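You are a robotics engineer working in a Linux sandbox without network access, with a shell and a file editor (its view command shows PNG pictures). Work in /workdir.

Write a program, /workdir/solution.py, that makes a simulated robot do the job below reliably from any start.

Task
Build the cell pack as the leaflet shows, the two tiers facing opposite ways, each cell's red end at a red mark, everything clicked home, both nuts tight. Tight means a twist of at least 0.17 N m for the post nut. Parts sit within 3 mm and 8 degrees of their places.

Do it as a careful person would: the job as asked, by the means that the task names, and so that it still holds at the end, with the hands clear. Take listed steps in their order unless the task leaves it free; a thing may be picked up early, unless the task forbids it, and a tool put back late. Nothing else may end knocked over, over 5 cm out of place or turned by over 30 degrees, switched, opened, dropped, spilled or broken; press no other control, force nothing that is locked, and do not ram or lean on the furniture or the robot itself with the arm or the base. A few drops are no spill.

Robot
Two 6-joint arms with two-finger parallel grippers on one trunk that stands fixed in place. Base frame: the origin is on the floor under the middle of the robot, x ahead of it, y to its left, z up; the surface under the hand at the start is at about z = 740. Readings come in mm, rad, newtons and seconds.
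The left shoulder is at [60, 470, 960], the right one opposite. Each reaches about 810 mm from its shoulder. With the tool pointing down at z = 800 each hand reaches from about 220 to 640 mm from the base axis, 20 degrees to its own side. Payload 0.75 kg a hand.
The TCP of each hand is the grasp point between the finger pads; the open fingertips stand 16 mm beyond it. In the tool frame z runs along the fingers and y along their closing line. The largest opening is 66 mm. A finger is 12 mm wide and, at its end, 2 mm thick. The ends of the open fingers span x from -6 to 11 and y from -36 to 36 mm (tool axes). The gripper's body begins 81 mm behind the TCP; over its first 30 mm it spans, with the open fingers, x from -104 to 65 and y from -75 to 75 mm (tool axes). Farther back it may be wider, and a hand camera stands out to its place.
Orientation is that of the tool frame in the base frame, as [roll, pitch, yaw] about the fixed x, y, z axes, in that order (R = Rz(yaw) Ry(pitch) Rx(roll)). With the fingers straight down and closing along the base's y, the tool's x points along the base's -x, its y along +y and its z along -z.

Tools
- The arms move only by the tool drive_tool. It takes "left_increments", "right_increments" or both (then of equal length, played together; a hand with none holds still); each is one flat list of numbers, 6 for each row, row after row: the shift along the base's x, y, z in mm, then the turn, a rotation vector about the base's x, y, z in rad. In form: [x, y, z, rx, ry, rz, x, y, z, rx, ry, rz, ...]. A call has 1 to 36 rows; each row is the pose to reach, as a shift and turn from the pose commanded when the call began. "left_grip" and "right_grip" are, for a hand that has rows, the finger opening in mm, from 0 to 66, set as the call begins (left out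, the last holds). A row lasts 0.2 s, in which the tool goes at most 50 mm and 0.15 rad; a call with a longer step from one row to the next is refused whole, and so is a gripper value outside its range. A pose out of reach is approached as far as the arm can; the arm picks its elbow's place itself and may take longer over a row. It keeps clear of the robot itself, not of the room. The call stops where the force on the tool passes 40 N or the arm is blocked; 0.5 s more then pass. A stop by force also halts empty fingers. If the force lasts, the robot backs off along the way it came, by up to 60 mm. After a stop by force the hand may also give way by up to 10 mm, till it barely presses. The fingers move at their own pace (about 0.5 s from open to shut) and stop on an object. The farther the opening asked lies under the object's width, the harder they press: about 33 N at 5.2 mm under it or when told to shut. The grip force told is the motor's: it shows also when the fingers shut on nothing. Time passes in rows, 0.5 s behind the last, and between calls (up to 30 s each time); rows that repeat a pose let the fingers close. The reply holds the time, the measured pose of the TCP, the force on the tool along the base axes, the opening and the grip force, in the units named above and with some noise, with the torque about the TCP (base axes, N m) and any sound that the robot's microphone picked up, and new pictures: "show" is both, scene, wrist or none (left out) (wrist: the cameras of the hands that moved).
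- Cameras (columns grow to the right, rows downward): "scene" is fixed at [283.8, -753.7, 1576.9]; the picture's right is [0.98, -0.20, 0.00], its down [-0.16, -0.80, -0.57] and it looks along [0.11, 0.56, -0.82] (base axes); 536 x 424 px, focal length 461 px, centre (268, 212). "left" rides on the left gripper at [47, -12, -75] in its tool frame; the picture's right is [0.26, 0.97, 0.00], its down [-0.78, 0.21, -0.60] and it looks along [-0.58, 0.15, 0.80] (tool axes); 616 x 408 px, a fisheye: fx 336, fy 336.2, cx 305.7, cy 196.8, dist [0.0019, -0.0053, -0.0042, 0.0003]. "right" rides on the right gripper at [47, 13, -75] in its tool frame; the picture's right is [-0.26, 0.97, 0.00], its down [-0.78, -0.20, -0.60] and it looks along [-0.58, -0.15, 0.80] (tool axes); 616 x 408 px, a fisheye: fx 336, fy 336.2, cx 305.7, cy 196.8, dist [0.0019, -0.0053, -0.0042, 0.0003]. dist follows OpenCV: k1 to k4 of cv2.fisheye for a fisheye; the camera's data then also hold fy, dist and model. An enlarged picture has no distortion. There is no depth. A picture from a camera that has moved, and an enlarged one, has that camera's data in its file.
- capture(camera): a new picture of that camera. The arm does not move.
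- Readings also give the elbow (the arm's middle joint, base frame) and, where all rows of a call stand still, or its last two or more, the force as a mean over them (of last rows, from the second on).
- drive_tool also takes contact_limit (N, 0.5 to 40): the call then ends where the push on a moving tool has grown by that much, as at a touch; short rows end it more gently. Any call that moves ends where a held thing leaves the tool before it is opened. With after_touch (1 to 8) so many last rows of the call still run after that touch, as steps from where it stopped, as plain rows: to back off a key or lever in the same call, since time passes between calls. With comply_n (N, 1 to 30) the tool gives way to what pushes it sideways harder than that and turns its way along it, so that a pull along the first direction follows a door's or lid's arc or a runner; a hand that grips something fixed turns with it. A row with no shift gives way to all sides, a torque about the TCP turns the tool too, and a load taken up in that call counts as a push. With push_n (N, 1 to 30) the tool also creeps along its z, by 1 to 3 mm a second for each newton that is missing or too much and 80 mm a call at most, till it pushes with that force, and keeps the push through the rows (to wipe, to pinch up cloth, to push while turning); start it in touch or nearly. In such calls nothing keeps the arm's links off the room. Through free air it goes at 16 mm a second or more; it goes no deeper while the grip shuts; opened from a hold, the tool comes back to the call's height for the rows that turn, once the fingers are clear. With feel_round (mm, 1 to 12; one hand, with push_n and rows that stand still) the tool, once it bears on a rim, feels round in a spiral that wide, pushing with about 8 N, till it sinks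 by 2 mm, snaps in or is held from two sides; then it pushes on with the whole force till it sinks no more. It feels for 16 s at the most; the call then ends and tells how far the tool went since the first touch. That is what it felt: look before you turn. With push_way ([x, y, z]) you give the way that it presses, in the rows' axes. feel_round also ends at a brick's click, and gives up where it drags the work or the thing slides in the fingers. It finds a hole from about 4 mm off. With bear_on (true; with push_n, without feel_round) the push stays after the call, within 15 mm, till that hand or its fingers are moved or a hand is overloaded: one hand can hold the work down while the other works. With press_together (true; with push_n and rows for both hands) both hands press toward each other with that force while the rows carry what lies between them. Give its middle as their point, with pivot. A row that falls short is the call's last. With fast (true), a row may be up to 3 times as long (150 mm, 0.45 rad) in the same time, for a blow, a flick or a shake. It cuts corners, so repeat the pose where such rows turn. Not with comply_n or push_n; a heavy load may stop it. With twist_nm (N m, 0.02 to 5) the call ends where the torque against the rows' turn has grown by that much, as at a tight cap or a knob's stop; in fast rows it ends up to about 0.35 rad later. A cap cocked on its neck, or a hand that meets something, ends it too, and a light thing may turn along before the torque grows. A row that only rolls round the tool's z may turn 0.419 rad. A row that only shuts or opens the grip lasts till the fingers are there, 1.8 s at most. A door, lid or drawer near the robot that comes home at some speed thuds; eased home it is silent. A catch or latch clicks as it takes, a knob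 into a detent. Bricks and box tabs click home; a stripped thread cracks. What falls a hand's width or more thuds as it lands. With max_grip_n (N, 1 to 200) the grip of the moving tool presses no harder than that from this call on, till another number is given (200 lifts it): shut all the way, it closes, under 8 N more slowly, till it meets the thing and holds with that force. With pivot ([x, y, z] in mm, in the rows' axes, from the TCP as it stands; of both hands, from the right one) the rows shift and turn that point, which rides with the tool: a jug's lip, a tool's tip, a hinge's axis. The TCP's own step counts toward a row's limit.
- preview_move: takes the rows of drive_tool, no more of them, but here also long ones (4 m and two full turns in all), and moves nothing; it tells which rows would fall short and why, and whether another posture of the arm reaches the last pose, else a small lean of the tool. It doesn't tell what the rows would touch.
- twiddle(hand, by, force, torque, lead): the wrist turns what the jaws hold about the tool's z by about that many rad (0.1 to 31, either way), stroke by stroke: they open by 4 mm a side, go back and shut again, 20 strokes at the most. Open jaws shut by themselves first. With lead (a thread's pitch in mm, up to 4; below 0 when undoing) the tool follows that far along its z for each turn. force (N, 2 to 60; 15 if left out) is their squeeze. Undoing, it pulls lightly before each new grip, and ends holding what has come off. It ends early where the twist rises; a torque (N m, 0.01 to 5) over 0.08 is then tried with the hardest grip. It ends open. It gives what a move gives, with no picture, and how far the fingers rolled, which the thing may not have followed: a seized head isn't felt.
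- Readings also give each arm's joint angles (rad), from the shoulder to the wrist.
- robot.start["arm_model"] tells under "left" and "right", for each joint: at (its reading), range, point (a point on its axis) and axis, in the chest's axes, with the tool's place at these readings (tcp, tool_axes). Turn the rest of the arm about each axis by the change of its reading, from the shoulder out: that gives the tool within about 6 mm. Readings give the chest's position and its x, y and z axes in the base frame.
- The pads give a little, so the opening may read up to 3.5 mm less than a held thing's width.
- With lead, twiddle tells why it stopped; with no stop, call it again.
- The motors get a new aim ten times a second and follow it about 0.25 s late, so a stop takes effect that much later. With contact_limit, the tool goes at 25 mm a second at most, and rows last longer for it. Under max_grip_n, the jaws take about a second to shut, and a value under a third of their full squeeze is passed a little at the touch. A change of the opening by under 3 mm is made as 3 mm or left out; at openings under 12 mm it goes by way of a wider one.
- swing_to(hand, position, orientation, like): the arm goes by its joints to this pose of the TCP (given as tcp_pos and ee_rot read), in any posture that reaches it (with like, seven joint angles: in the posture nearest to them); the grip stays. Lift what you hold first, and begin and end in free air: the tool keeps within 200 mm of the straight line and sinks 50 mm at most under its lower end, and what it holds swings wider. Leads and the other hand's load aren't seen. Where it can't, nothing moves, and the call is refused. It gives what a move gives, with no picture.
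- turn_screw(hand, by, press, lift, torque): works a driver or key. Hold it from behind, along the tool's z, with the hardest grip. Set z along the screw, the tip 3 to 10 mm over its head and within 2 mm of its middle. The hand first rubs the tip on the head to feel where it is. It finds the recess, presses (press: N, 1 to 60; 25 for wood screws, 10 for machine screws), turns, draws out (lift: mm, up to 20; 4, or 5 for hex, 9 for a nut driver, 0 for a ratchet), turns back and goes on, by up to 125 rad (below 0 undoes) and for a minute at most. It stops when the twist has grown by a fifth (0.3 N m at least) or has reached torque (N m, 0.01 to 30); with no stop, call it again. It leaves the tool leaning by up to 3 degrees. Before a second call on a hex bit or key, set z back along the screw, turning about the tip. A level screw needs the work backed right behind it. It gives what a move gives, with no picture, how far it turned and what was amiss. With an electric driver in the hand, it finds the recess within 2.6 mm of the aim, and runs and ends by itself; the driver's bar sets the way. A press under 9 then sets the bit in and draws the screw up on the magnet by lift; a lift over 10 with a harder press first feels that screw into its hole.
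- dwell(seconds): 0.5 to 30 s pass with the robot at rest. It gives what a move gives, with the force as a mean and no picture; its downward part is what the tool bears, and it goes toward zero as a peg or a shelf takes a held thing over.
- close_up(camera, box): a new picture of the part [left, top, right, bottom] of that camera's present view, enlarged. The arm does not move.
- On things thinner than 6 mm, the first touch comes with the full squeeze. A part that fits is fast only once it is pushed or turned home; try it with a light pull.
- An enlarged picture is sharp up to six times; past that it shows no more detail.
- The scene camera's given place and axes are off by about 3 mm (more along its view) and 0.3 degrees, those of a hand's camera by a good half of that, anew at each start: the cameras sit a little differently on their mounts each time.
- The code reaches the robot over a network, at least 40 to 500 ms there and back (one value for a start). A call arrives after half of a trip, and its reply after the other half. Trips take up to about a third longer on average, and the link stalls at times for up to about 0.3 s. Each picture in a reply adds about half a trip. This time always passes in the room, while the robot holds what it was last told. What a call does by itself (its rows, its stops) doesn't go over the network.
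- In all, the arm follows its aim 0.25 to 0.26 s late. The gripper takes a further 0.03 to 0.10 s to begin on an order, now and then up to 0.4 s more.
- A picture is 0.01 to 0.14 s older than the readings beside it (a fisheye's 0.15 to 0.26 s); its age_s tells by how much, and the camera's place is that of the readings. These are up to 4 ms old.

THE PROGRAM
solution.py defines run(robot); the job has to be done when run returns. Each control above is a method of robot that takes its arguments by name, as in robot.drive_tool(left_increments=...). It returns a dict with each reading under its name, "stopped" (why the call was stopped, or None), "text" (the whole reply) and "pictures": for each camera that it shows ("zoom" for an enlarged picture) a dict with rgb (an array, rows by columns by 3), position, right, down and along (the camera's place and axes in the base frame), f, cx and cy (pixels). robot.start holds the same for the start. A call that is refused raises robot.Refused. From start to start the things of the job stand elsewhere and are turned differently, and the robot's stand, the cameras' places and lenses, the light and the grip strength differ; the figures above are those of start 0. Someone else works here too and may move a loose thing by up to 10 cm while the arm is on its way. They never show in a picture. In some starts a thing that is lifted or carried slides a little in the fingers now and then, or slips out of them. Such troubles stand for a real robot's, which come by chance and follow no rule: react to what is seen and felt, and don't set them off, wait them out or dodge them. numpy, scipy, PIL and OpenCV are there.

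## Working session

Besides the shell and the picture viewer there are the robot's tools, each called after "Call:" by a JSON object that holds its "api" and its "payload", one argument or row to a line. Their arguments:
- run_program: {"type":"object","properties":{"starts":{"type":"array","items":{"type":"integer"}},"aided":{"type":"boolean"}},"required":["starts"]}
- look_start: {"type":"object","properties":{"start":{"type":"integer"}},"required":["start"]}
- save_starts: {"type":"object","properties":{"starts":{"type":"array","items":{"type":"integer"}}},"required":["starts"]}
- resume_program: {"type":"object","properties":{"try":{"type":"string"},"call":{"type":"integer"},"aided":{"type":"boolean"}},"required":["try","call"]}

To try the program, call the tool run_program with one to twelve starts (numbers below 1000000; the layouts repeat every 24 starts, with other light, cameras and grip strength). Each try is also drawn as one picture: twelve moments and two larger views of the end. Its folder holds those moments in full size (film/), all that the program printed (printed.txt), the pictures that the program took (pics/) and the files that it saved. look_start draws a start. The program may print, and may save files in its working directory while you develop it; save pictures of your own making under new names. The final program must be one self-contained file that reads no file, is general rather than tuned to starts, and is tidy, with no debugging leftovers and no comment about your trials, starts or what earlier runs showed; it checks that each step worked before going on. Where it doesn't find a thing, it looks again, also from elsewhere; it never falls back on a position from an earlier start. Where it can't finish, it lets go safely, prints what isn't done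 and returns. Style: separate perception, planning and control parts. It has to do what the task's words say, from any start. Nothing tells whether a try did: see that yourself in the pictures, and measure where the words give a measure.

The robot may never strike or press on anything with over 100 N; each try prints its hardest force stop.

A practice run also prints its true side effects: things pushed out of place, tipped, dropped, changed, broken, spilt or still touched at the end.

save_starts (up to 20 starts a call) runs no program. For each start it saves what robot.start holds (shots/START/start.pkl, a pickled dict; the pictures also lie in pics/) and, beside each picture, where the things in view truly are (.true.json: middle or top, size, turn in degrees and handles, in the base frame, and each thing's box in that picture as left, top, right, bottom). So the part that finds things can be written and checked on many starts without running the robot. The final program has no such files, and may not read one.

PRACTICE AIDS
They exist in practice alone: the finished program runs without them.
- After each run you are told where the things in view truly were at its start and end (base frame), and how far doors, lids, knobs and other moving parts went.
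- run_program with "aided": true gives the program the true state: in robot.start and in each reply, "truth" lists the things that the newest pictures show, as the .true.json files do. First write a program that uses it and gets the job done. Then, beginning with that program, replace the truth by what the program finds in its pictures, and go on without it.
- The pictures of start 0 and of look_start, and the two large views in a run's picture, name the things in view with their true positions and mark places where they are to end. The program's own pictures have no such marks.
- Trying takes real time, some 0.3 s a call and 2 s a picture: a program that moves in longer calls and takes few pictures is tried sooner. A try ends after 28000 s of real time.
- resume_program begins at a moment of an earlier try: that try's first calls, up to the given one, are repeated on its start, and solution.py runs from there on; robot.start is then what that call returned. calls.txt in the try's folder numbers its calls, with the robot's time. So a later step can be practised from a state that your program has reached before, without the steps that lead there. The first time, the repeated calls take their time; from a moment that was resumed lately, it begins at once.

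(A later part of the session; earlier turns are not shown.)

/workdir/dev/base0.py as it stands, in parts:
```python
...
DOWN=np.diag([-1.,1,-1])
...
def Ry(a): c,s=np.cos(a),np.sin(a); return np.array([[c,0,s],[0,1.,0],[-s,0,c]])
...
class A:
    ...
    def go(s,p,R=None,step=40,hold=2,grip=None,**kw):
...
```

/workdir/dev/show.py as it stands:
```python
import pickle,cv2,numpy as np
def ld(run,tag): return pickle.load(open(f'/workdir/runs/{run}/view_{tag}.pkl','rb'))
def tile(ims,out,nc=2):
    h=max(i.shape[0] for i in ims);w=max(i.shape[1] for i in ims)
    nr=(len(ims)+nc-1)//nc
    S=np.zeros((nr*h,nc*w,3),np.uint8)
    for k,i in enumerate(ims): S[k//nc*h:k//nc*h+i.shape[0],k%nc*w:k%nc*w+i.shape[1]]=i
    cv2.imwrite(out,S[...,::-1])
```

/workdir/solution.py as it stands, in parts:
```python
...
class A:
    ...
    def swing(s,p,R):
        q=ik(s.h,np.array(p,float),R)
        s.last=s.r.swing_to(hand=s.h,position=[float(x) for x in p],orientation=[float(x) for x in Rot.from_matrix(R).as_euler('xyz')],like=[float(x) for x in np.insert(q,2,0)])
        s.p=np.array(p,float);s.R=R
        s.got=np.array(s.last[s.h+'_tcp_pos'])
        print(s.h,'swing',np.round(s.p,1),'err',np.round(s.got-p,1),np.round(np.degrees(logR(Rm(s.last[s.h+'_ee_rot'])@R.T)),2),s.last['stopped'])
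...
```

View /workdir/v/a.png

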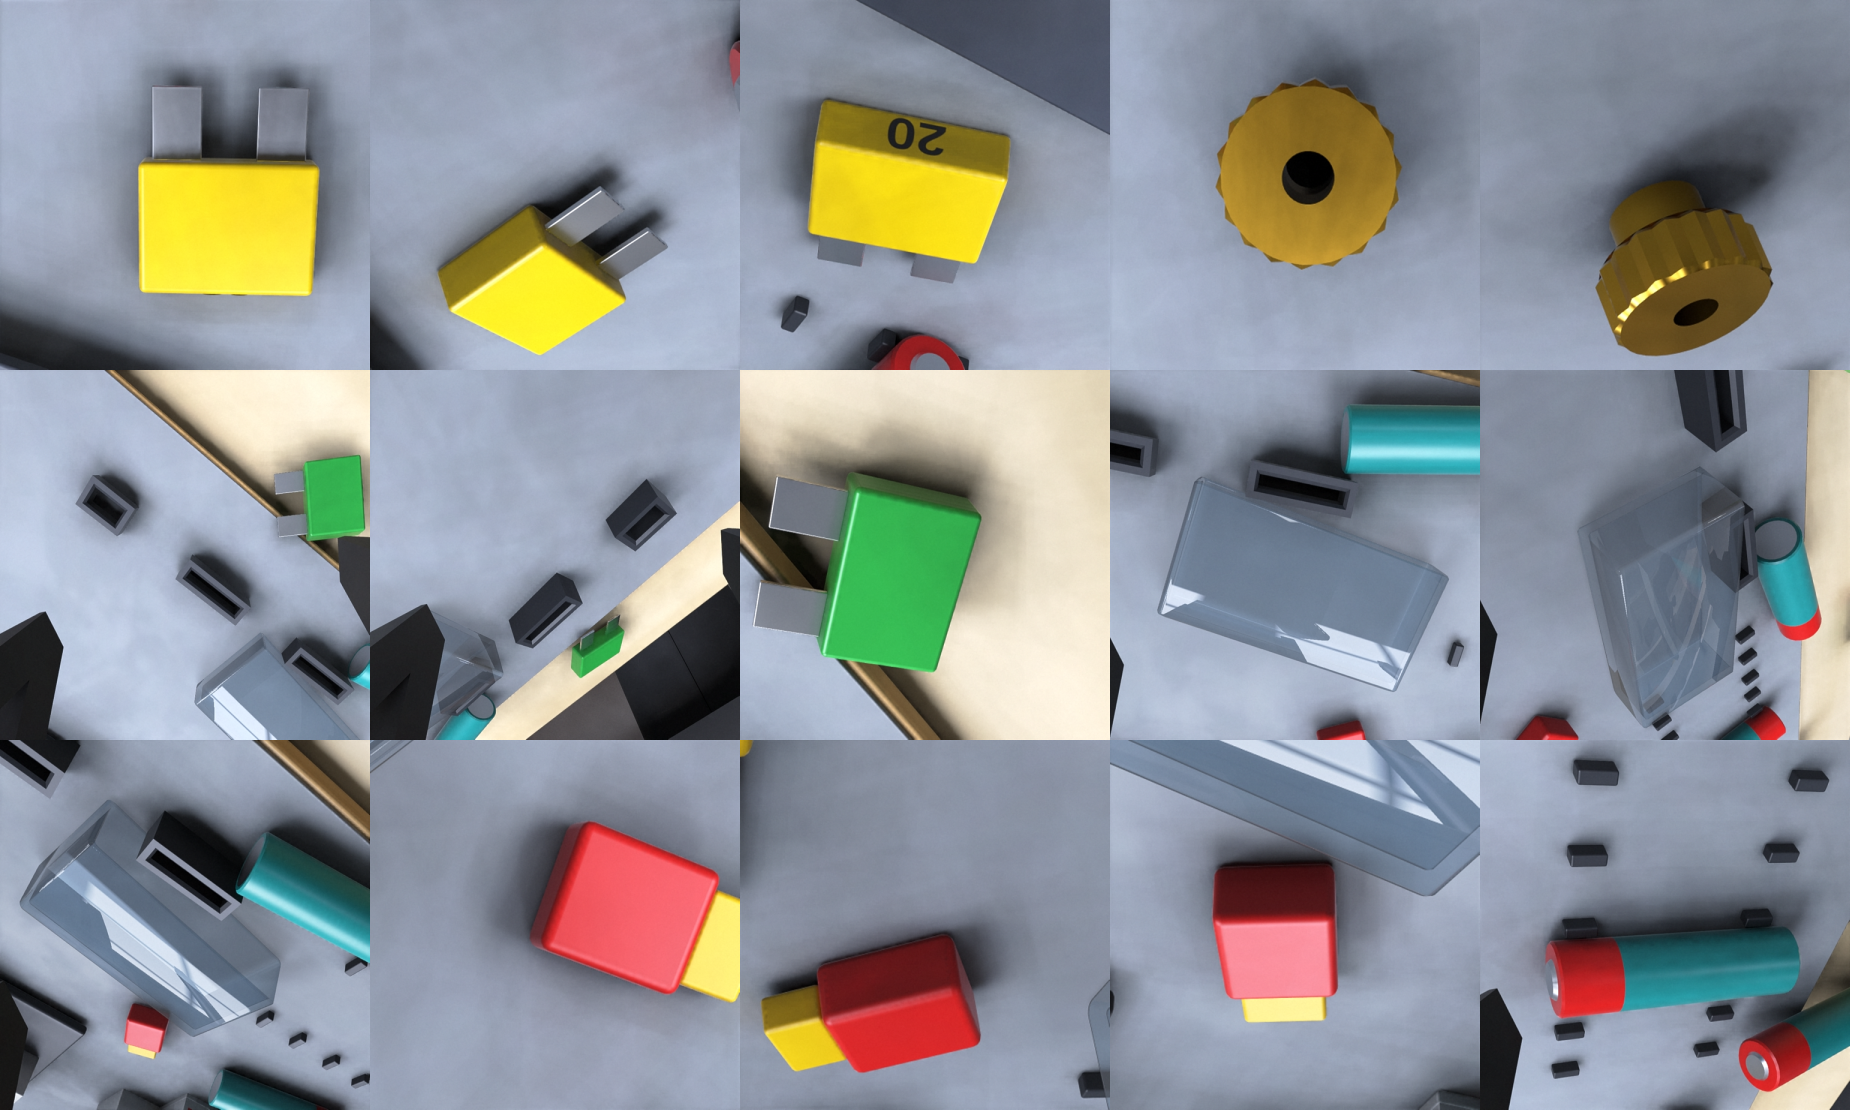

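View /workdir/v/b.png

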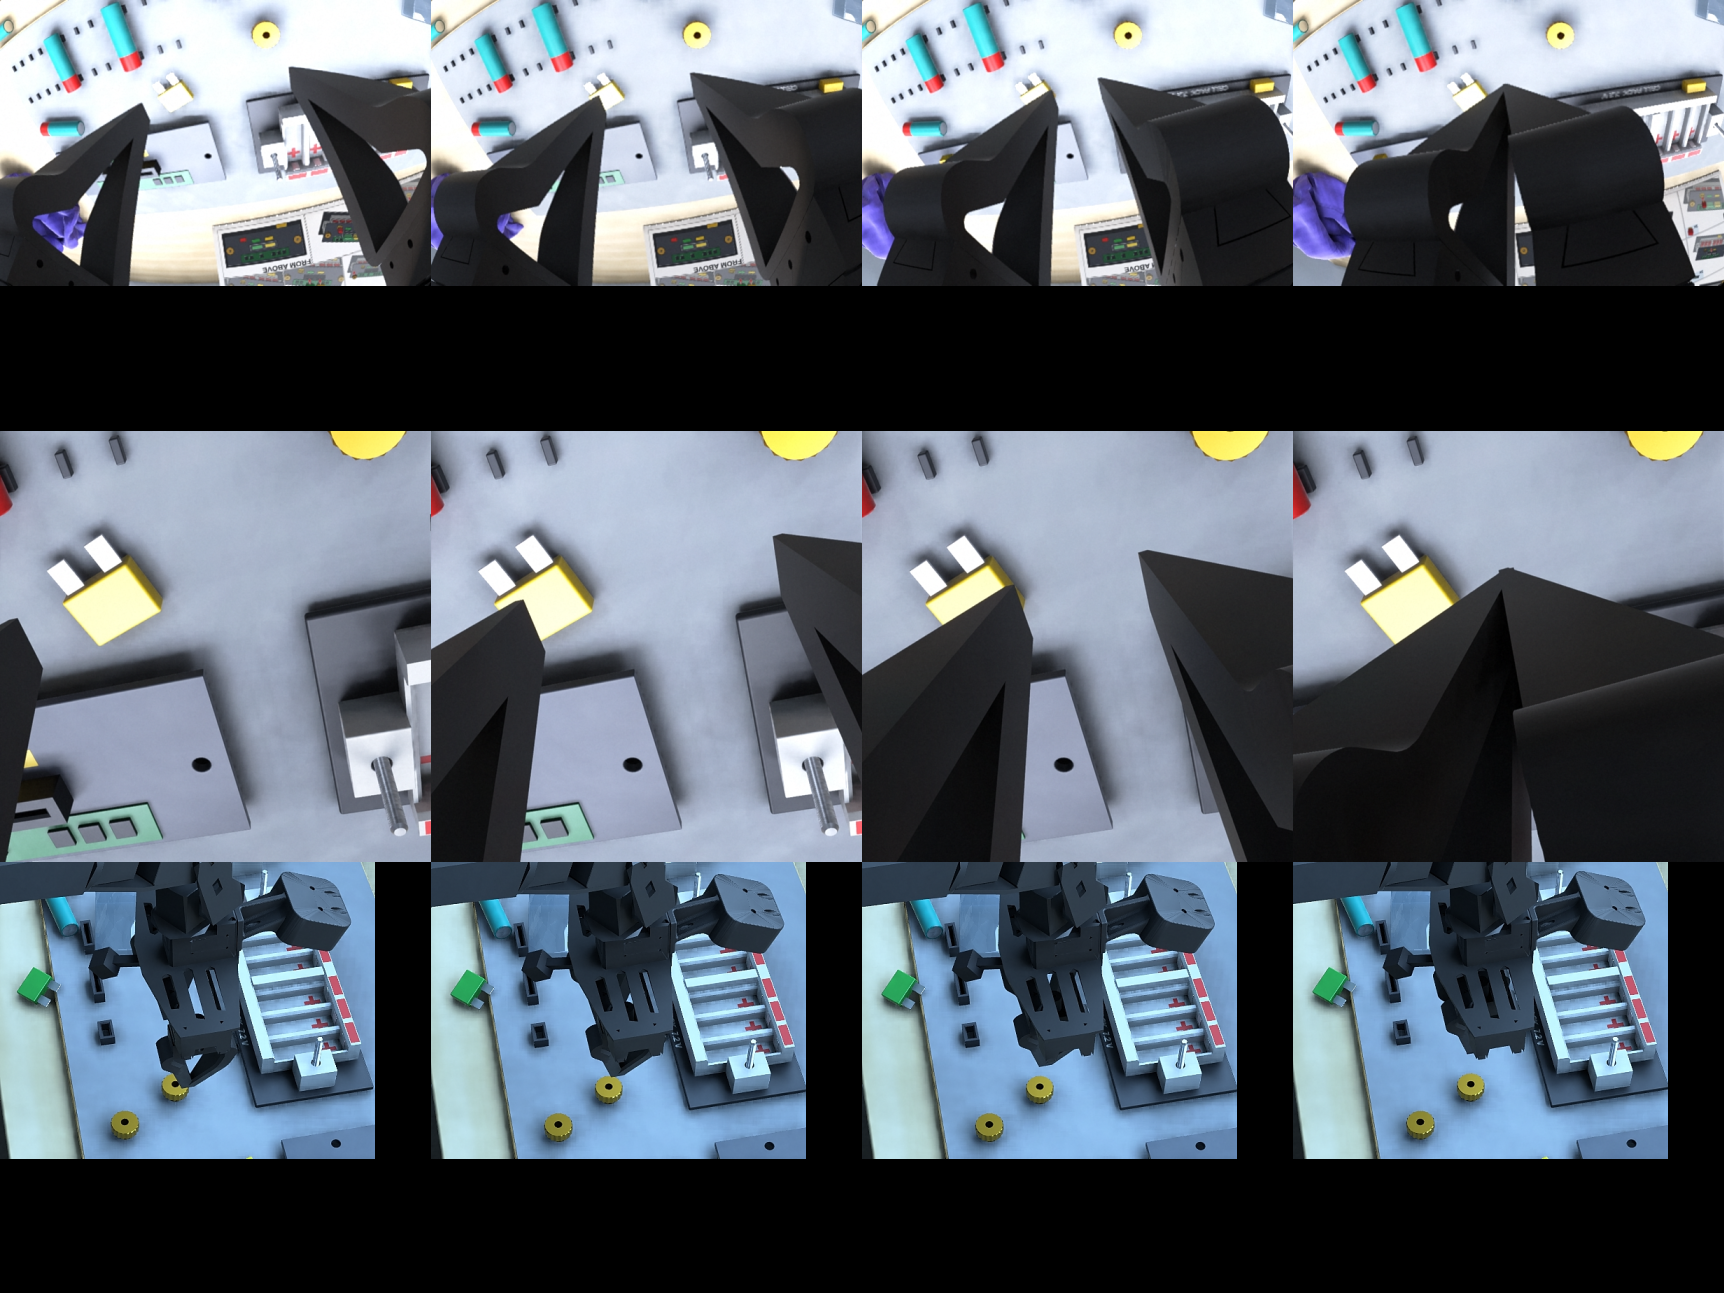

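```bash
cd /workdir; cat > dev/e1.py <<'EOF'
def run(robot):
    L=A(robot,'left');R=A(robot,'right')
    L.go([300,400,1000],DOWN)
    T=Ry(-0.15)@DOWN
    R.go([520,-170,880],T,grip=0,show='both')
    R.go([520,-170,820],T,show='both')
    R.go([520,-170,783],T,show='both',step=8,contact_limit=8)
    for x in (500,490,480,470,460,450):
        r=R.go([x,-170,783],T,step=5,show='scene')
        print([t['centre'] for t in r['truth'] if t['name']=='pack base'])
        if r['stopped']: break
    R.go(R.p+[40,0,0]); R.go(R.p+[0,0,80],show='both')
EOF
cat dev/base0.py dev/e1.py > solution.py
```

```text
(no output)
```

Call:
{"api": "run_program", "payload": {
  "starts": [0],
  "aided": true
}}

```text
start 0: the program ran to its end; ended at 25 s after 12 calls; force stops 0; side effects: none; picture: runs/008_start0/film.png
truly, at the start (base frame, mm): pack base middle [520.0, -122.0, 782.0], turned -91.0 degrees; upper cell holder middle [527.0, 148.0, 761.0], turned 89.0 degrees; fuse deck middle [519.0, -392.0, 767.0], turned -91.0 degrees; lithium cell middle [333.0, 23.0, 759.0], turned 10.0 degrees; lithium cell middle [442.0, 91.0, 759.0], turned 15.0 degrees; lithium cell middle [377.0, 131.0, 759.0], turned 89.0 degrees; lithium cell middle [266.0, 127.0, 749.0], turned 0.0 degrees; lithium cell middle [334.0, 272.0, 759.0], turned 149.0 degrees; lithium cell middle [427.0, 278.0, 759.0], turned -144.0 degrees; lithium cell middle [308.0, -295.0, 759.0], turned -87.0 degrees; lithium cell middle [370.0, -332.0, 759.0], turned -91.0 degrees; lithium cell middle [255.0, -393.0, 749.0], turned 32.0 degrees; lithium cell middle [369.0, -408.0, 759.0], turned -91.0 degrees; lithium cell middle [441.0, -463.0, 759.0], turned 166.0 degrees; lithium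 cell middle [291.0, -506.0, 749.0], turned 177.0 degrees; post nut middle [401.0, -210.0, 758.0], turned 174.0 degrees
truly, at the end (base frame, mm): pack base middle [488.0, -128.0, 782.0], turned -102.0 degrees; upper cell holder middle [527.0, 148.0, 761.0], turned 89.0 degrees; fuse deck middle [519.0, -392.0, 767.0], turned -91.0 degrees; lithium cell middle [333.0, 23.0, 759.0], turned 10.0 degrees; lithium cell middle [442.0, 91.0, 759.0], turned 15.0 degrees; lithium cell middle [377.0, 131.0, 759.0], turned 89.0 degrees; lithium cell middle [266.0, 127.0, 749.0], turned 0.0 degrees; lithium cell middle [334.0, 272.0, 759.0], turned 149.0 degrees; lithium cell middle [427.0, 278.0, 759.0], turned -144.0 degrees; lithium cell middle [308.0, -295.0, 759.0], turned -87.0 degrees; lithium cell middle [370.0, -332.0, 759.0], turned -91.0 degrees; lithium cell middle [255.0, -393.0, 749.0], turned 32.0 degrees; lithium cell middle [369.0, -408.0, 759.0], turned -91.0 degrees; lithium cell middle [441.0, -463.0, 759.0], turned 166.0 degrees; lithium cell middle [291.0, -506.0, 749.0], turned 177.0 degrees; post nut middle [401.0, -210.0, 758.0], turned 174.0 degrees
left cmd [ 300.  400. 1000.] err [0.2 0.8 5.5] [-0.49  0.17 -0.03] [9.2, -4.1, 2.4] 66.0 None
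right cmd [ 520. -170.  880.] err [-5.2 -4.3 -3.1] [-0.2   0.69  0.18] [-15.2, -8.8, 0.2] 0.0 None
right cmd [ 520. -170.  820.] err [-2.5 -1.9  3.1] [ 0.49 -0.11  0.39] [3.0, 4.4, 4.8] 0.0 None
right cmd [ 520. -170.  783.] err [-1.6 -1.1  2.9] [ 0.49 -0.23  0.34] [4.0, 3.1, 3.3] 0.0 None
right cmd [ 500. -170.  783.] err [ 2.5 -6.2 -6.4] [-0.02  0.   -0.38] [20.7, 12.5, -2.3] 0.0 None
[[520.0, -122.0, 782.0]]
right cmd [ 490. -170.  783.] err [ 5.7 -8.6 -4.6] [ 0.09 -0.52 -0.48] [23.1, 10.4, -2.8] 0.0 None
[[515.0, -123.0, 782.0]]
right cmd [ 480. -170.  783.] err [ 7.9 -9.8 -2.8] [ 0.09 -0.69 -0.76] [23.1, 9.0, -1.1] 0.0 None
[[510.0, -124.0, 782.0]]
right cmd [ 470. -170.  783.] err [  9.2 -10.   -0.8] [ 0.08 -0.92 -0.71] [23.5, 8.2, 0.1] 0.0 None
[[503.0, -126.0, 782.0]]
right cmd [ 460. -170.  783.] err [ 10.6 -10.6   1.3] [ 0.2  -1.09 -0.57] [22.9, 6.4, 1.1] 0.0 None
[[497.0, -126.0, 782.0]]
right cmd [ 450. -170.  783.] err [ 9.2 -9.7  1.3] [ 0.2  -0.92 -0.57] [21.0, 6.5, 1.0] 0.0 None
[[488.0, -128.0, 782.0]]
right cmd [ 490. -170.  783.] err [-5.3 -4.   0.8] [0.09 0.06 0.28] [-12.8, -8.6, 1.8] 0.0 None
right cmd [ 490. -170.  863.] err [ -8.   -7.4 -20.6] [-1.23  1.89  0.27] [-2.1, -0.7, -7.8] 0.0 None
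```

```bash
cd /workdir; mkdir -p src
cat > src/a_geometry.py <<'EOF'
import numpy as np
import cv2
from scipy.spatial import ConvexHull
from scipy.spatial.transform import Rotation

# =====================================================================================
# Geometry: a pose is a 4 x 4 matrix, lengths are in mm, angles in rad
# =====================================================================================

EX, EY, EZ = np.eye(3)
DEG = np.pi / 180


def unit(v):
    return v / np.maximum(np.linalg.norm(v, axis=-1, keepdims=True), 1e-12)


def wrap(angle, period=2 * np.pi):
    return (angle + period / 2) % period - period / 2


def rot(vector):
    return cv2.Rodrigues(np.asarray(vector, float).copy())[0]


def rotvec(matrix):
    return Rotation.from_matrix(matrix).as_rotvec()


def pose(place=(0, 0, 0), turn=None):
    out = np.eye(4)
    out[:3, 3] = place
    if turn is not None:
        out[:3, :3] = turn
    return out


def shift(x=0.0, y=0.0, z=0.0):
    return pose((x, y, z))


def spin(vector):
    return pose(turn=rot(vector))


def flat(x, y, z, yaw):
    return pose((x, y, z), rot(EZ * yaw))


def inv(a):
    return pose(-a[:3, :3].T @ a[:3, 3], a[:3, :3].T)


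def apply(a, points):
    return np.asarray(points, float) @ a[:3, :3].T + a[:3, 3]


def nudge(a, step):
    """The pose shifted by step[:3] and turned by step[3:] about its own origin, in the outer axes."""
    return pose(a[:3, 3] + step[:3], rot(step[3:]) @ a[:3, :3])


def between(a, b):
    """The step with which nudge takes a to b."""
    return np.r_[b[:3, 3] - a[:3, 3], rotvec(b[:3, :3] @ a[:3, :3].T)]


def heading(v):
    return float(np.arctan2(v[1], v[0]))


class Solid:
    """A convex body of one colour: its face planes and its edges."""

    def __init__(self, points, colour, traced=True):
        points = np.asarray(points, float)
        hull = ConvexHull(points)
        self.colour, self.traced = colour, traced
        self.points = points[hull.vertices]
        _, first = np.unique(hull.equations.round(4) + 0.0, axis=0, return_index=True)
        self.planes = hull.equations[first]
        self.middle = (self.points.min(0) + self.points.max(0)) / 2
        self.radius = np.linalg.norm(self.points - self.middle, axis=1).max()
        edges = []
        for i, (corners, others) in enumerate(zip(hull.simplices, hull.neighbors)):
            for k, j in enumerate(others):
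                if j > i and hull.equations[i, :3] @ hull.equations[j, :3] < 0.9999:
                    a, b = np.delete(corners, k)
                    edges.append([points[a], points[b], hull.equations[i, :3], hull.equations[j, :3]])
        self.edges = np.array(edges)

    def hit(self, origin, rays):
        """The distance along each ray to the body (inf for a miss) and the normal there."""
        rate = rays @ self.planes[:, :3].T
        rate[np.abs(rate) < 1e-9] = 1e-9
        when = -(self.planes[:, :3] @ origin + self.planes[:, 3]) / rate
        entries = np.where(rate < 0, when, -np.inf)
        enter, leave = entries.max(1), np.where(rate > 0, when, np.inf).min(1)
        return np.where((enter < leave) & (enter > 0), enter, np.inf), self.planes[entries.argmax(1), :3]

    def distance(self, points):
        """A lower bound of each point's distance from the body, negative inside."""
        return (points @ self.planes[:, :3].T + self.planes[:, 3]).max(-1)


def corners(xs, ys, zs):
    return np.array([(x, y, z) for x in xs for y in ys for z in zs], float)


def box(xs, ys, zs, colour, bevel=0.0, traced=True):
    points = corners(xs, ys, zs)
    if bevel:
        inward = bevel * np.sign(points.mean(0) - points)
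        points = np.vstack([points + inward * keep for keep in 1 - np.eye(3)])
    return Solid(points, colour, traced)


def rod(middle, axis, radius, span, colour, sides=24, traced=True):
    """A cylinder along one of the axes (0, 1 or 2)."""
    angles = np.arange(sides) * 2 * np.pi / sides
    radius *= 2 / (1 + np.cos(np.pi / sides))
    ring = np.array([(end, radius * np.cos(a), radius * np.sin(a)) for end in span for a in angles])
    return Solid(np.roll(ring, axis, axis=1) + middle, colour, traced)


def around(middle, size):
    return middle - size / 2, middle + size / 2
EOF
cat > src/c_vision.py <<'EOF'


# =====================================================================================
# Perception: pictures, and fitting the parts' shapes to them
# =====================================================================================

class Picture:
    """One picture with its lens. `camera` is the best known pose of the camera."""

    def __init__(self, data):
        self.rgb = data['rgb']
        self.height, self.width = self.rgb.shape[:2]
        self.focal = np.array([data['f'], data.get('fy', data['f'])], float)
        self.centre = np.array([data['cx'], data['cy']], float) - 0.5
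        self.dist = np.array(data['dist']) if data.get('model') == 'fisheye' else None
        axes = np.array([data['right'], data['down'], data['along']]).T
        self.camera = pose(data['position'], Rotation.from_matrix(axes).as_matrix())
        self._channels = None

    def _bent(self, angle):
        return angle * np.polyval(np.r_[self.dist[::-1], 1], angle ** 2)

    def project(self, points):
        """Pixels of points that are given in the camera's frame."""
        if self.dist is None:
            return points[..., :2] / np.maximum(points[..., 2:], 1e-3) * self.focal + self.centre
        off = np.maximum(np.linalg.norm(points[..., :2], axis=-1, keepdims=True), 1e-9)
        angle = np.minimum(np.arctan2(off, points[..., 2:]), 1.5)
        return points[..., :2] / off * self._bent(angle) * self.focal + self.centre

    def rays(self, pixels):
        """Unit rays through pixels, in the camera's frame."""
        plane = (np.asarray(pixels, float) - self.centre) / self.focal
        if self.dist is None:
            return unit(np.concatenate([plane, np.ones_like(plane[..., :1])], -1))
        bent = np.maximum(np.linalg.norm(plane, axis=-1, keepdims=True), 1e-9)
        angle = bent
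        for _ in range(4):
            angle = angle + bent - self._bent(angle)
        return np.concatenate([plane / bent * np.sin(angle), np.cos(angle)], -1)

    def pixels(self, points):
        return self.project(apply(inv(self.camera), points))

    def on_level(self, pixels, z):
        """Where the rays through pixels meet the level z."""
        rays = self.rays(pixels) @ self.camera[:3, :3].T
        return self.camera[:3, 3] + rays * (z - self.camera[2, 3]) / np.minimum(rays[..., 2:], -1e-3)

    def inside(self, pixels, border=0):
        return ((pixels >= border) & (pixels <= np.array([self.width, self.height]) - 1 - border)).all(-1)

    @property
    def channels(self):
        """Brightness, red against green, and yellow against blue."""
        if self._channels is None:
            self._channels = opponent(cv2.GaussianBlur(self.rgb.astype(np.float32), (0, 0), 0.7))
        return self._channels

    def sample(self, pixels):
        flat_pixels = np.ascontiguousarray(pixels.reshape(len(pixels), -1, 2), np.float32)
        values = cv2.remap(self.channels, flat_pixels, None, cv2.INTER_LINEAR, borderMode=cv2.BORDER_REPLICATE)
        return values.reshape(pixels.shape[:-1] + (3,))


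def opponent(rgb):
    r, g, b = np.moveaxis(np.asarray(rgb, np.float32), -1, 0)
    return np.stack([(r + g + b) / 3, r - g, (r + g) / 2 - b], -1)


def cast(bodies, rays):
    """For rays from the camera: the depth, colour and normal of the nearest of (solids, pose) pairs."""
    depth = np.full(len(rays), np.inf)
    colour = np.tile(np.array(GROUND, float), (len(rays), 1))
    normal = np.zeros((len(rays), 3))
    for solids, place in bodies:
        origin, local = inv(place)[:3, 3], rays @ place[:3, :3]
        for solid in solids:
            towards = solid.middle - origin
            near = np.flatnonzero(towards @ towards - (local @ towards) ** 2 < solid.radius ** 2)
            if len(near):
                far, facing = solid.hit(origin, local[near])
                nearer = far < depth[near]
                chosen = near[nearer]
                depth[chosen], colour[chosen] = far[nearer], solid.colour
                normal[chosen] = facing[nearer] @ place[:3, :3].T
    return depth, colour, normal


def visible_edges(picture, solids, place, others=(), spacing=7.0):
    """Points on the edges of a shape that show in a picture.

    `place` and the poses in `others` are in the camera's frame. Returns the points (shape's frame),
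    the edges' normals in the picture and the change of colour that is expected across them.
    """
    edges = np.concatenate([solid.edges for solid in solids if solid.traced])
    sight = edges[:, 0] - inv(place)[:3, 3]
    front = np.einsum('ij,ikj->ik', sight, edges[:, 2:]) < 0
    sharp = np.einsum('ij,ij->i', edges[:, 2], edges[:, 3]) < 0.5
    edges = edges[(front[:, 0] != front[:, 1]) | (sharp & front[:, 0])]
    ends = apply(place, edges[:, :2])
    length = np.linalg.norm(np.diff(picture.project(ends), axis=1)[:, 0], axis=1)
    counts = np.where((length > 2.5) & (ends[:, :, 2].min(1) > 5), np.clip(length / spacing, 1, 60), 0).astype(int)
    which = np.repeat(np.arange(len(edges)), counts)
    part = (np.arange(len(which)) - np.repeat(np.cumsum(counts) - counts, counts) + 0.5) / counts[which]
    along = edges[which, 1] - edges[which, 0]
    points = edges[which, 0] + along * part[:, None]
    pixels = picture.project(apply(place, points))
    keep = picture.inside(pixels, 4)
    points, pixels, along = points[keep], pixels[keep], along[keep]
    tangent = unit(picture.project(apply(place, points + 0.1 * unit(along))) - pixels)
    normal = np.stack([-tangent[:, 1], tangent[:, 0]], 1)
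    probes = np.concatenate([pixels + side * normal for side in (-0.8, 0.8, -3, 3)])
    depth, colour, facing = (v.reshape((4, len(points)) + v.shape[1:])
                             for v in cast([(solids, place), *others], picture.rays(probes)))
    own = np.linalg.norm(apply(place, points), axis=1)
    change = opponent(colour[1]) - opponent(colour[0])
    distinct = (np.abs(change).sum(1) > 1) | (np.einsum('ij,ij->i', facing[0], facing[1]) < 0.7)
    hidden = (colour == FINGER).all(2).any(0) | (np.maximum(depth[0], depth[1]) < own - 1) \
        | (np.abs(depth[:2] - own).min(0) > 0.012 * own + 1)
    keep = distinct & ~hidden
    return points[keep], normal[keep], change[keep]


def match_edges(picture, pixels, normal, change, reach):
    """How far along its normal each edge point really lies (pixels), and how clearly it shows (0 to 1)."""
    steps = np.arange(-np.ceil(reach) - 2, np.ceil(reach) + 3)
    tangent = np.stack([normal[:, 1], -normal[:, 0]], 1)
    grid = pixels[:, None, None] + steps[:, None, None] * normal[:, None, None] \
        + np.array([-2, 0, 2])[:, None] * tangent[:, None, None]
    profile = picture.sample(grid).mean(2)
    slope = (profile[:, 2:] - profile[:, :-2]) / 2
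    tinted = np.linalg.norm(change[:, 1:], axis=1) > 45
    signed = np.abs(change[:, 0]) > 70
    by_light = np.where(signed[:, None], slope[..., 0] * np.sign(change[:, :1]), np.abs(slope[..., 0]))
    by_light = by_light - np.linalg.norm(slope[..., 1:], axis=-1)
    strength = np.where(tinted[:, None], np.einsum('ijk,ik->ij', slope[..., 1:], unit(change[:, 1:])), by_light)
    left, middle, right = strength[:, :-2], strength[:, 1:-1], strength[:, 2:]
    clarity = np.where((middle >= left) & (middle > right) & (middle > 1.5), middle / (middle + 8), 0)
    best = (clarity * np.exp(-0.7 * (steps[2:-2] / reach) ** 2)).argmax(1)
    left, middle, right, clarity = (v[np.arange(len(best)), best] for v in (left, middle, right, clarity))
    offset = steps[2:-2][best] + 0.5 * (left - right) / np.minimum(left - 2 * middle + right, -1e-6)
    return np.where(clarity > 0, offset, 0), clarity, tinted


class Fit:
    """A fitted pose, how much of the expected outline was found, and the pose's information matrix."""

    def __init__(self, place, share=0.0, count=0, information=None):
        self.place, self.share, self.count = place, share, count
        self.information = np.zeros((6, 6)) if information is None else information


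def fit_shape(pictures, solids, place, spread, others=(), reach=4.0, spacing=7.0):
    """Move a shape till its edges lie on those in the pictures.

    `spread` is how far the guess `place` may be off (six standard deviations), `reach` how far the
    search for edges begins (mm).
    """
    guess, prior = place, np.diag(1 / np.square(spread))
    result = Fit(place)
    for stage in (1.0, 0.7, 0.4, 0.2, 0.1):
        found = []
        for picture in pictures:
            view = inv(picture.camera)
            points, normal, change = visible_edges(picture, solids, view @ place,
                                                   [(s, view @ p) for s, p in others], spacing)
            if len(points):
                seen = apply(view @ place, points)
                scale = picture.focal[0] / np.median(np.linalg.norm(seen, axis=1))
                pixels, limit = picture.project(seen), max(2.5, reach * stage * scale)
                offset, clarity, tinted = match_edges(picture, pixels, normal, change, limit)
                found.append((picture, points, normal, (pixels * normal).sum(1) + offset,
                              clarity * np.where(tinted, 1, 0.4), np.where(tinted, 1, 0.4), limit))
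        if not found:
            return Fit(guess)
        for inner in range(4):
            matrix, vector, good, total, count = np.zeros((6, 6)), np.zeros(6), 0.0, 0.0, 0
            for picture, points, normal, target, weight, worth, limit in found:
                world = apply(place, points)
                pixels = picture.pixels(world)
                rate = np.stack([((picture.pixels(world + 0.01 * e) - pixels) * normal).sum(1) for e in np.eye(3)], 1)
                rate = np.hstack([rate, np.cross(world - place[:3, 3], rate)]) / 0.01
                miss = target - (pixels * normal).sum(1)
                trust = weight / (1 + (miss / max(0.8, limit / (2 + inner))) ** 2) ** 2 / 4
                matrix += rate.T @ (rate * trust[:, None])
                vector += rate.T @ (trust * miss)
                close = (np.abs(miss) < 1.5) & (weight > 0)
                good, total, count = good + worth[close].sum(), total + worth.sum(), count + int(close.sum())
            place = nudge(place, np.linalg.solve(matrix + prior, vector + prior @ between(place, guess)))
        result = Fit(place, good / total, count, matrix)
    return result
EOF
cat > dev/m0.py <<'EOF'
# manual triangulation to get rough dims
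import sys;sys.path.insert(0,'/workdir/dev')
from show import *
exec(open('/workdir/src/a_geometry.py').read());exec(open('/workdir/src/c_vision.py').read())
from scipy.optimize import least_squares
np.set_printoptions(precision=1,suppress=True)
r='006_start0'
P={t:Picture(ld(r,t)['zoom'][0]) for t in 'b0 b1 b2 b3 b4 b5 d0 d1 d2 d3 d4'.split()}
off={'b0':(0,0),'b1':(616,0),'b2':(1232,0),'b3':(0,616),'b4':(616,616),'b5':(1232,616),'d0':(0,0),'d1':(616,0),'d2':(1232,0),'d3':(0,616),'d4':(616,616)}
def solve(obs,known):
    names=list(obs);cams=sorted({c for o in obs.values() for c in o})
    X0=[np.mean([P[c].on_level(np.array(u)-off[c],775) for c,u in obs[n].items()],0) for n in names]
    def f(x):
        X=x[:3*len(names)].reshape(-1,3);C=x[3*len(names):].reshape(-1,6);res=[]
        cam={c:inv(nudge(P[c].camera,C[i])) for i,c in enumerate(cams)}
        for n,p in zip(names,X):
            for c,u in obs[n].items(): res+=list(P[c].project(apply(cam[c],p))-(np.array(u)-off[c]))
            if n in known:
                res+=[(p[k]-O[k]-v)*10 for k,v in enumerate(known[n]) if v is not None]
        return np.r_[res,(C/[40,40,40,.2,.2,.2]).ravel()]
    s=least_squares(f,np.r_[np.ravel(X0),np.zeros(6*len(cams))],loss='soft_l1')
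    for n,p in zip(names,s.x[:3*len(names)].reshape(-1,3)): print(n,p-O)
    for c,v in zip(cams,s.x[3*len(names):].reshape(-1,6)): print(c,v[:3],np.degrees(v[3:]))
    print(np.sqrt(np.mean(s.fun**2)))
    return {c:nudge(P[c].camera,v) for c,v in zip(cams,s.x[3*len(names):].reshape(-1,6))}
O=np.array([523,-122,750.])
obs={'pl_nr':dict(b0=(54,210),b1=(681,100),b4=(1023,620)),'pl_nl':dict(b0=(523,105),b2=(1712,61)),'pl_fr':dict(b1=(744,500),b4=(622,984)),
'pl_fl':dict(b2=(1726,442)),
'wall_nr':dict(b0=(114,230),b1=(803,147),b3=(210,752),b4=(1080,832)),'wall_nl':dict(b0=(483,147),b2=(1639,141),b4=(1192,1095)),
'wall_fr':dict(b0=(173,396),b1=(837,514),b3=(139,973),b4=(776,1098)),'wall_fl':dict(b0=(489,323),b2=(1668,487),b5=(1566,792)),
'postr':dict(b1=(743,394),b3=(53,954),b4=(993,1057)),'postl':dict(b2=(1771,364),b5=(1716,1010)),
'c0':dict(b0=(187,337),b1=(884,402),b3=(228,904)),'c1':dict(b0=(235,325),b1=(981,398),b3=(311,954)),'c2':dict(b0=(284,314),b1=(1078,393),b3=(391,1005)),
'c3':dict(b0=(353,298),b2=(1404,446),b3=(503,1074),b5=(1388,966)),'c4':dict(b0=(401,287),b2=(1497,420),b3=(578,1120),b5=(1466,916)),'c5':dict(b0=(449,276),b2=(1588,396),b5=(1556,859)),
'blk_nr':dict(b0=(87,301),b1=(714,286),b3=(91,787),b4=(946,861)),'blk_fr':dict(b1=(730,416),b3=(73,867),b4=(822,964)),'blk_fi':dict(b1=(828,413),b3=(157,919),b4=(866,1012)),'blk_ni':dict(b1=(817,283),b3=(181,838),b4=(981,921)),
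'blkl_no':dict(b0=(531,199),b2=(1739,246),b5=(1780,941)),'blkl_fo':dict(b2=(1742,371),b5=(1716,837)),
'm0a':dict(b1=(846,485),b3=(147,962),b4=(797,1072)),'m0b':dict(b1=(847,511),b3=(141,974),b4=(779,1096)),'m0c':dict(b1=(929,482),b3=(218,1005),b4=(835,1098)),
'm2c':dict(b1=(1133,472),b3=(374,1097)),'m5':dict(b2=(1659,461),b5=(1533,776)),
'rib_f':dict(b1=(1145,460),b3=(394,1101)),'rib_f2':dict(b1=(1184,459),b3=(419,1115)),
'blkb':dict(b3=(135,727),b4=(884,794)),
'wallb':dict(b3=(255,692),b4=(1029,773)),
}
cams=solve(obs,{'pl_nr':(-56,-118,None),'pl_nl':(-56,118,None),'pl_fr':(50,-118,None),'pl_fl':(50,118,None),'postr':(None,None,64),'postl':(None,None,64),'c0':(None,None,None)})
O=np.array([523,-392,758.])
obs={'nr':dict(d0=(99,183)),'nl':dict(d0=(557,143),d3=(549,1040)),'fl':dict(d2=(1766,545),d3=(363,1193)),
'hr':dict(d0=(139,271),d3=(53,661)),'hl':dict(d2=(1822,475),d3=(445,1107)),
'g1':dict(d0=(264,212),d1=(752,205),d2=(1439,148),d3=(348,831)),'g2':dict(d0=(312,208),d1=(890,180),d2=(1530,205),d3=(387,893)),'g3':dict(d0=(313,227),d1=(899,235),d2=(1520,231),d3=(360,917),d4=(1204,944)),'g4':dict(d0=(265,231),d1=(763,258),d2=(1430,175),d3=(317,858)),
'y1':dict(d0=(340,206),d1=(971,165),d2=(1579,240),d3=(408,923)),'y3':dict(d0=(389,220),d1=(1118,196),d2=(1649,315),d3=(413,990)),
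'b1':dict(d0=(251,248),d1=(718,314),d2=(1372,215),d3=(307,899)),'b2':dict(d0=(408,237),d1=(1182,237),d2=(1641,381),d3=(427,1047)),'b3':dict(d0=(408,271),d1=(1189,336),d2=(1621,412),d3=(387,1084)),'b4':dict(d0=(252,281),d1=(739,409),d2=(1360,250),d3=(252,948)),
'bb':dict(d2=(1398,180),d3=(278,862)),
's1':dict(d0=(262,258),d1=(755,340),d2=(1390,242),d3=(297,929)),'s3':dict(d0=(319,265),d1=(924,347),d2=(1477,313),d3=(333,1002)),
't1':dict(d1=(982,303),d2=(1521,326),d3=(368,1011)),'t3':dict(d1=(1154,309),d2=(1604,396),d3=(392,1063)),
'p1':dict(d0=(199,299),d2=(1272,178),d3=(102,852)),'p2':dict(d0=(468,280),d2=(1705,449),d3=(380,1109)),'p3':dict(d0=(468,324),d2=(1674,480),d3=(326,1158)),'p4':dict(d0=(203,343),d2=(1265,232),d3=(12,935)),
'k1':dict(d0=(187,196),d2=(1285,47),d3=(343,701),d4=(829,776)),'k2':dict(d0=(230,193),d2=(1366,101),d3=(382,773),d4=(1066,823)),'k3':dict(d0=(231,219),d2=(1356,141),d3=(337,816),d4=(1032,970)),'k4':dict(d0=(188,222),d2=(1277,89),d3=(293,747),d4=(804,925)),
'kb':dict(d2=(1310,19),d3=(314,675),d4=(835,747)),'ki':dict(d4=(847,801),d2=(1294,60),d3=(337,718)),
}
obs['g3'].pop('d4');obs['g1']['d4']=(1204,944);obs['g4']['d4']=(1177,1041);obs['b1']['d4']=(1094,1157)
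cams.update(solve(obs,{'nr':(-44,-111,5),'nl':(-44,111,5),'fl':(44,111,5),'hr':(0,None,5),'hl':(0,None,5)}))
pickle.dump(cams,open('/workdir/dev/cams0.pkl','wb'))
EOF
python3 dev/m0.py
```

```text
pl_nr [ -56.  -118.     7.3]
pl_nl [-56. 118.  -0.]
pl_fr [  50.  -118.     5.9]
pl_fl [ 50.  118.    0.2]
wall_nr [-42.9 -86.6  31.6]
wall_nl [-46.5  80.7  47. ]
wall_fr [ 44.9 -86.7  30.6]
wall_fl [51.4 92.4 14.3]
postr [  3.  -98.7  64. ]
postl [-2.2 98.5 64. ]
c0 [ 20.6 -73.7  10. ]
c1 [ 20.8 -46.6   9.2]
c2 [ 20.6 -19.3   9.6]
c3 [18.9 19.8 10.4]
c4 [18. 46. 11.]
c5 [18.3 72.5 10. ]
blk_nr [ -14.8 -110.2   31.3]
blk_fr [  16.4 -111.3   30.4]
blk_fi [ 17.3 -86.7  29.8]
blk_ni [-14.6 -86.3  31.6]
blkl_no [-19.3 107.   34.3]
blkl_fo [ 16.  112.6  23.8]
m0a [ 38.  -84.6  28.3]
m0b [ 44.5 -85.2  30. ]
m0c [ 38.5 -62.4  27.4]
m2c [37.6 -8.6 28.7]
m5 [46.2 91.6  7.5]
rib_f [34.8 -4.  27.7]
rib_f2 [35.1  5.4 27.4]
blkb [ -15.3 -110.8    9.2]
wallb [-44.8 -86.5  11.4]
b0 [-2.  14.4 -3.6] [-3.4 -2.  -0.3]
b1 [ 4.8  6.9 -0.8] [-2.7 -0.2 -0.2]
b2 [-5.9 11.8 -3.8] [-3.9 -2.2 -0.2]
b3 [2.2 7.3 7.3] [-0.1 -0.2  1.8]
b4 [10.7 -6.3 -9.1] [0.9 1.8 1.9]
b5 [-216.4  147.5 -263.1] [110.6  11.  -92.5]
3.164618962579719
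nr [ -44. -111.    5.]
nl [-44. 111.   5.]
fl [ 44. 111.   5.]
hr [ -0.  -99.5   5. ]
hl [-0.  98.8  5. ]
g1 [-23.9 -30.8   5.2]
g2 [-24.   -6.6   4.7]
g3 [-15.   -6.5   4.8]
g4 [-14.9 -31.    5.1]
y1 [-24.1   7.4   5.2]
y3 [-15.2  31.8   4.8]
b1 [ -7.7 -37.8  18.6]
b2 [-7.6 39.  17.9]
b3 [ 8.2 39.  18.4]
b4 [  8.1 -38.1  19. ]
bb [ -7.8 -38.    5.4]
s1 [ -2.4 -32.4  18.6]
s3 [ 3.1 -5.  18.3]
t1 [-2.4  5.7 18.9]
t3 [ 3.  33.5 18.9]
p1 [ 16.6 -70.1   6.5]
p2 [16.5 69.8  6.2]
p3 [40.2 72.   5.2]
p4 [ 39.8 -70.8   6.8]
k1 [-34.1 -65.2  15.4]
k2 [-34.  -46.   15.3]
k3 [-22.  -46.2  15.7]
k4 [-22.2 -65.4  15.9]
kb [-34.3 -65.3   4.8]
ki [-32.3 -63.4  14.8]
d0 [ 3.6  4.1 -1. ] [-2.7 -1.4  0. ]
d1 [ 2.8  0.2 -1.3] [-1.8 -1.2  0.8]
d2 [-1.4  5.7 -1.8] [ 0.1 -2.5  2.1]
d3 [ 3.7  1.4 -1.8] [-2.8 -0.3  0.3]
d4 [ 2.4  4.1 -0.3] [-3.2 -1.8  0.2]
1.019231747810029
```

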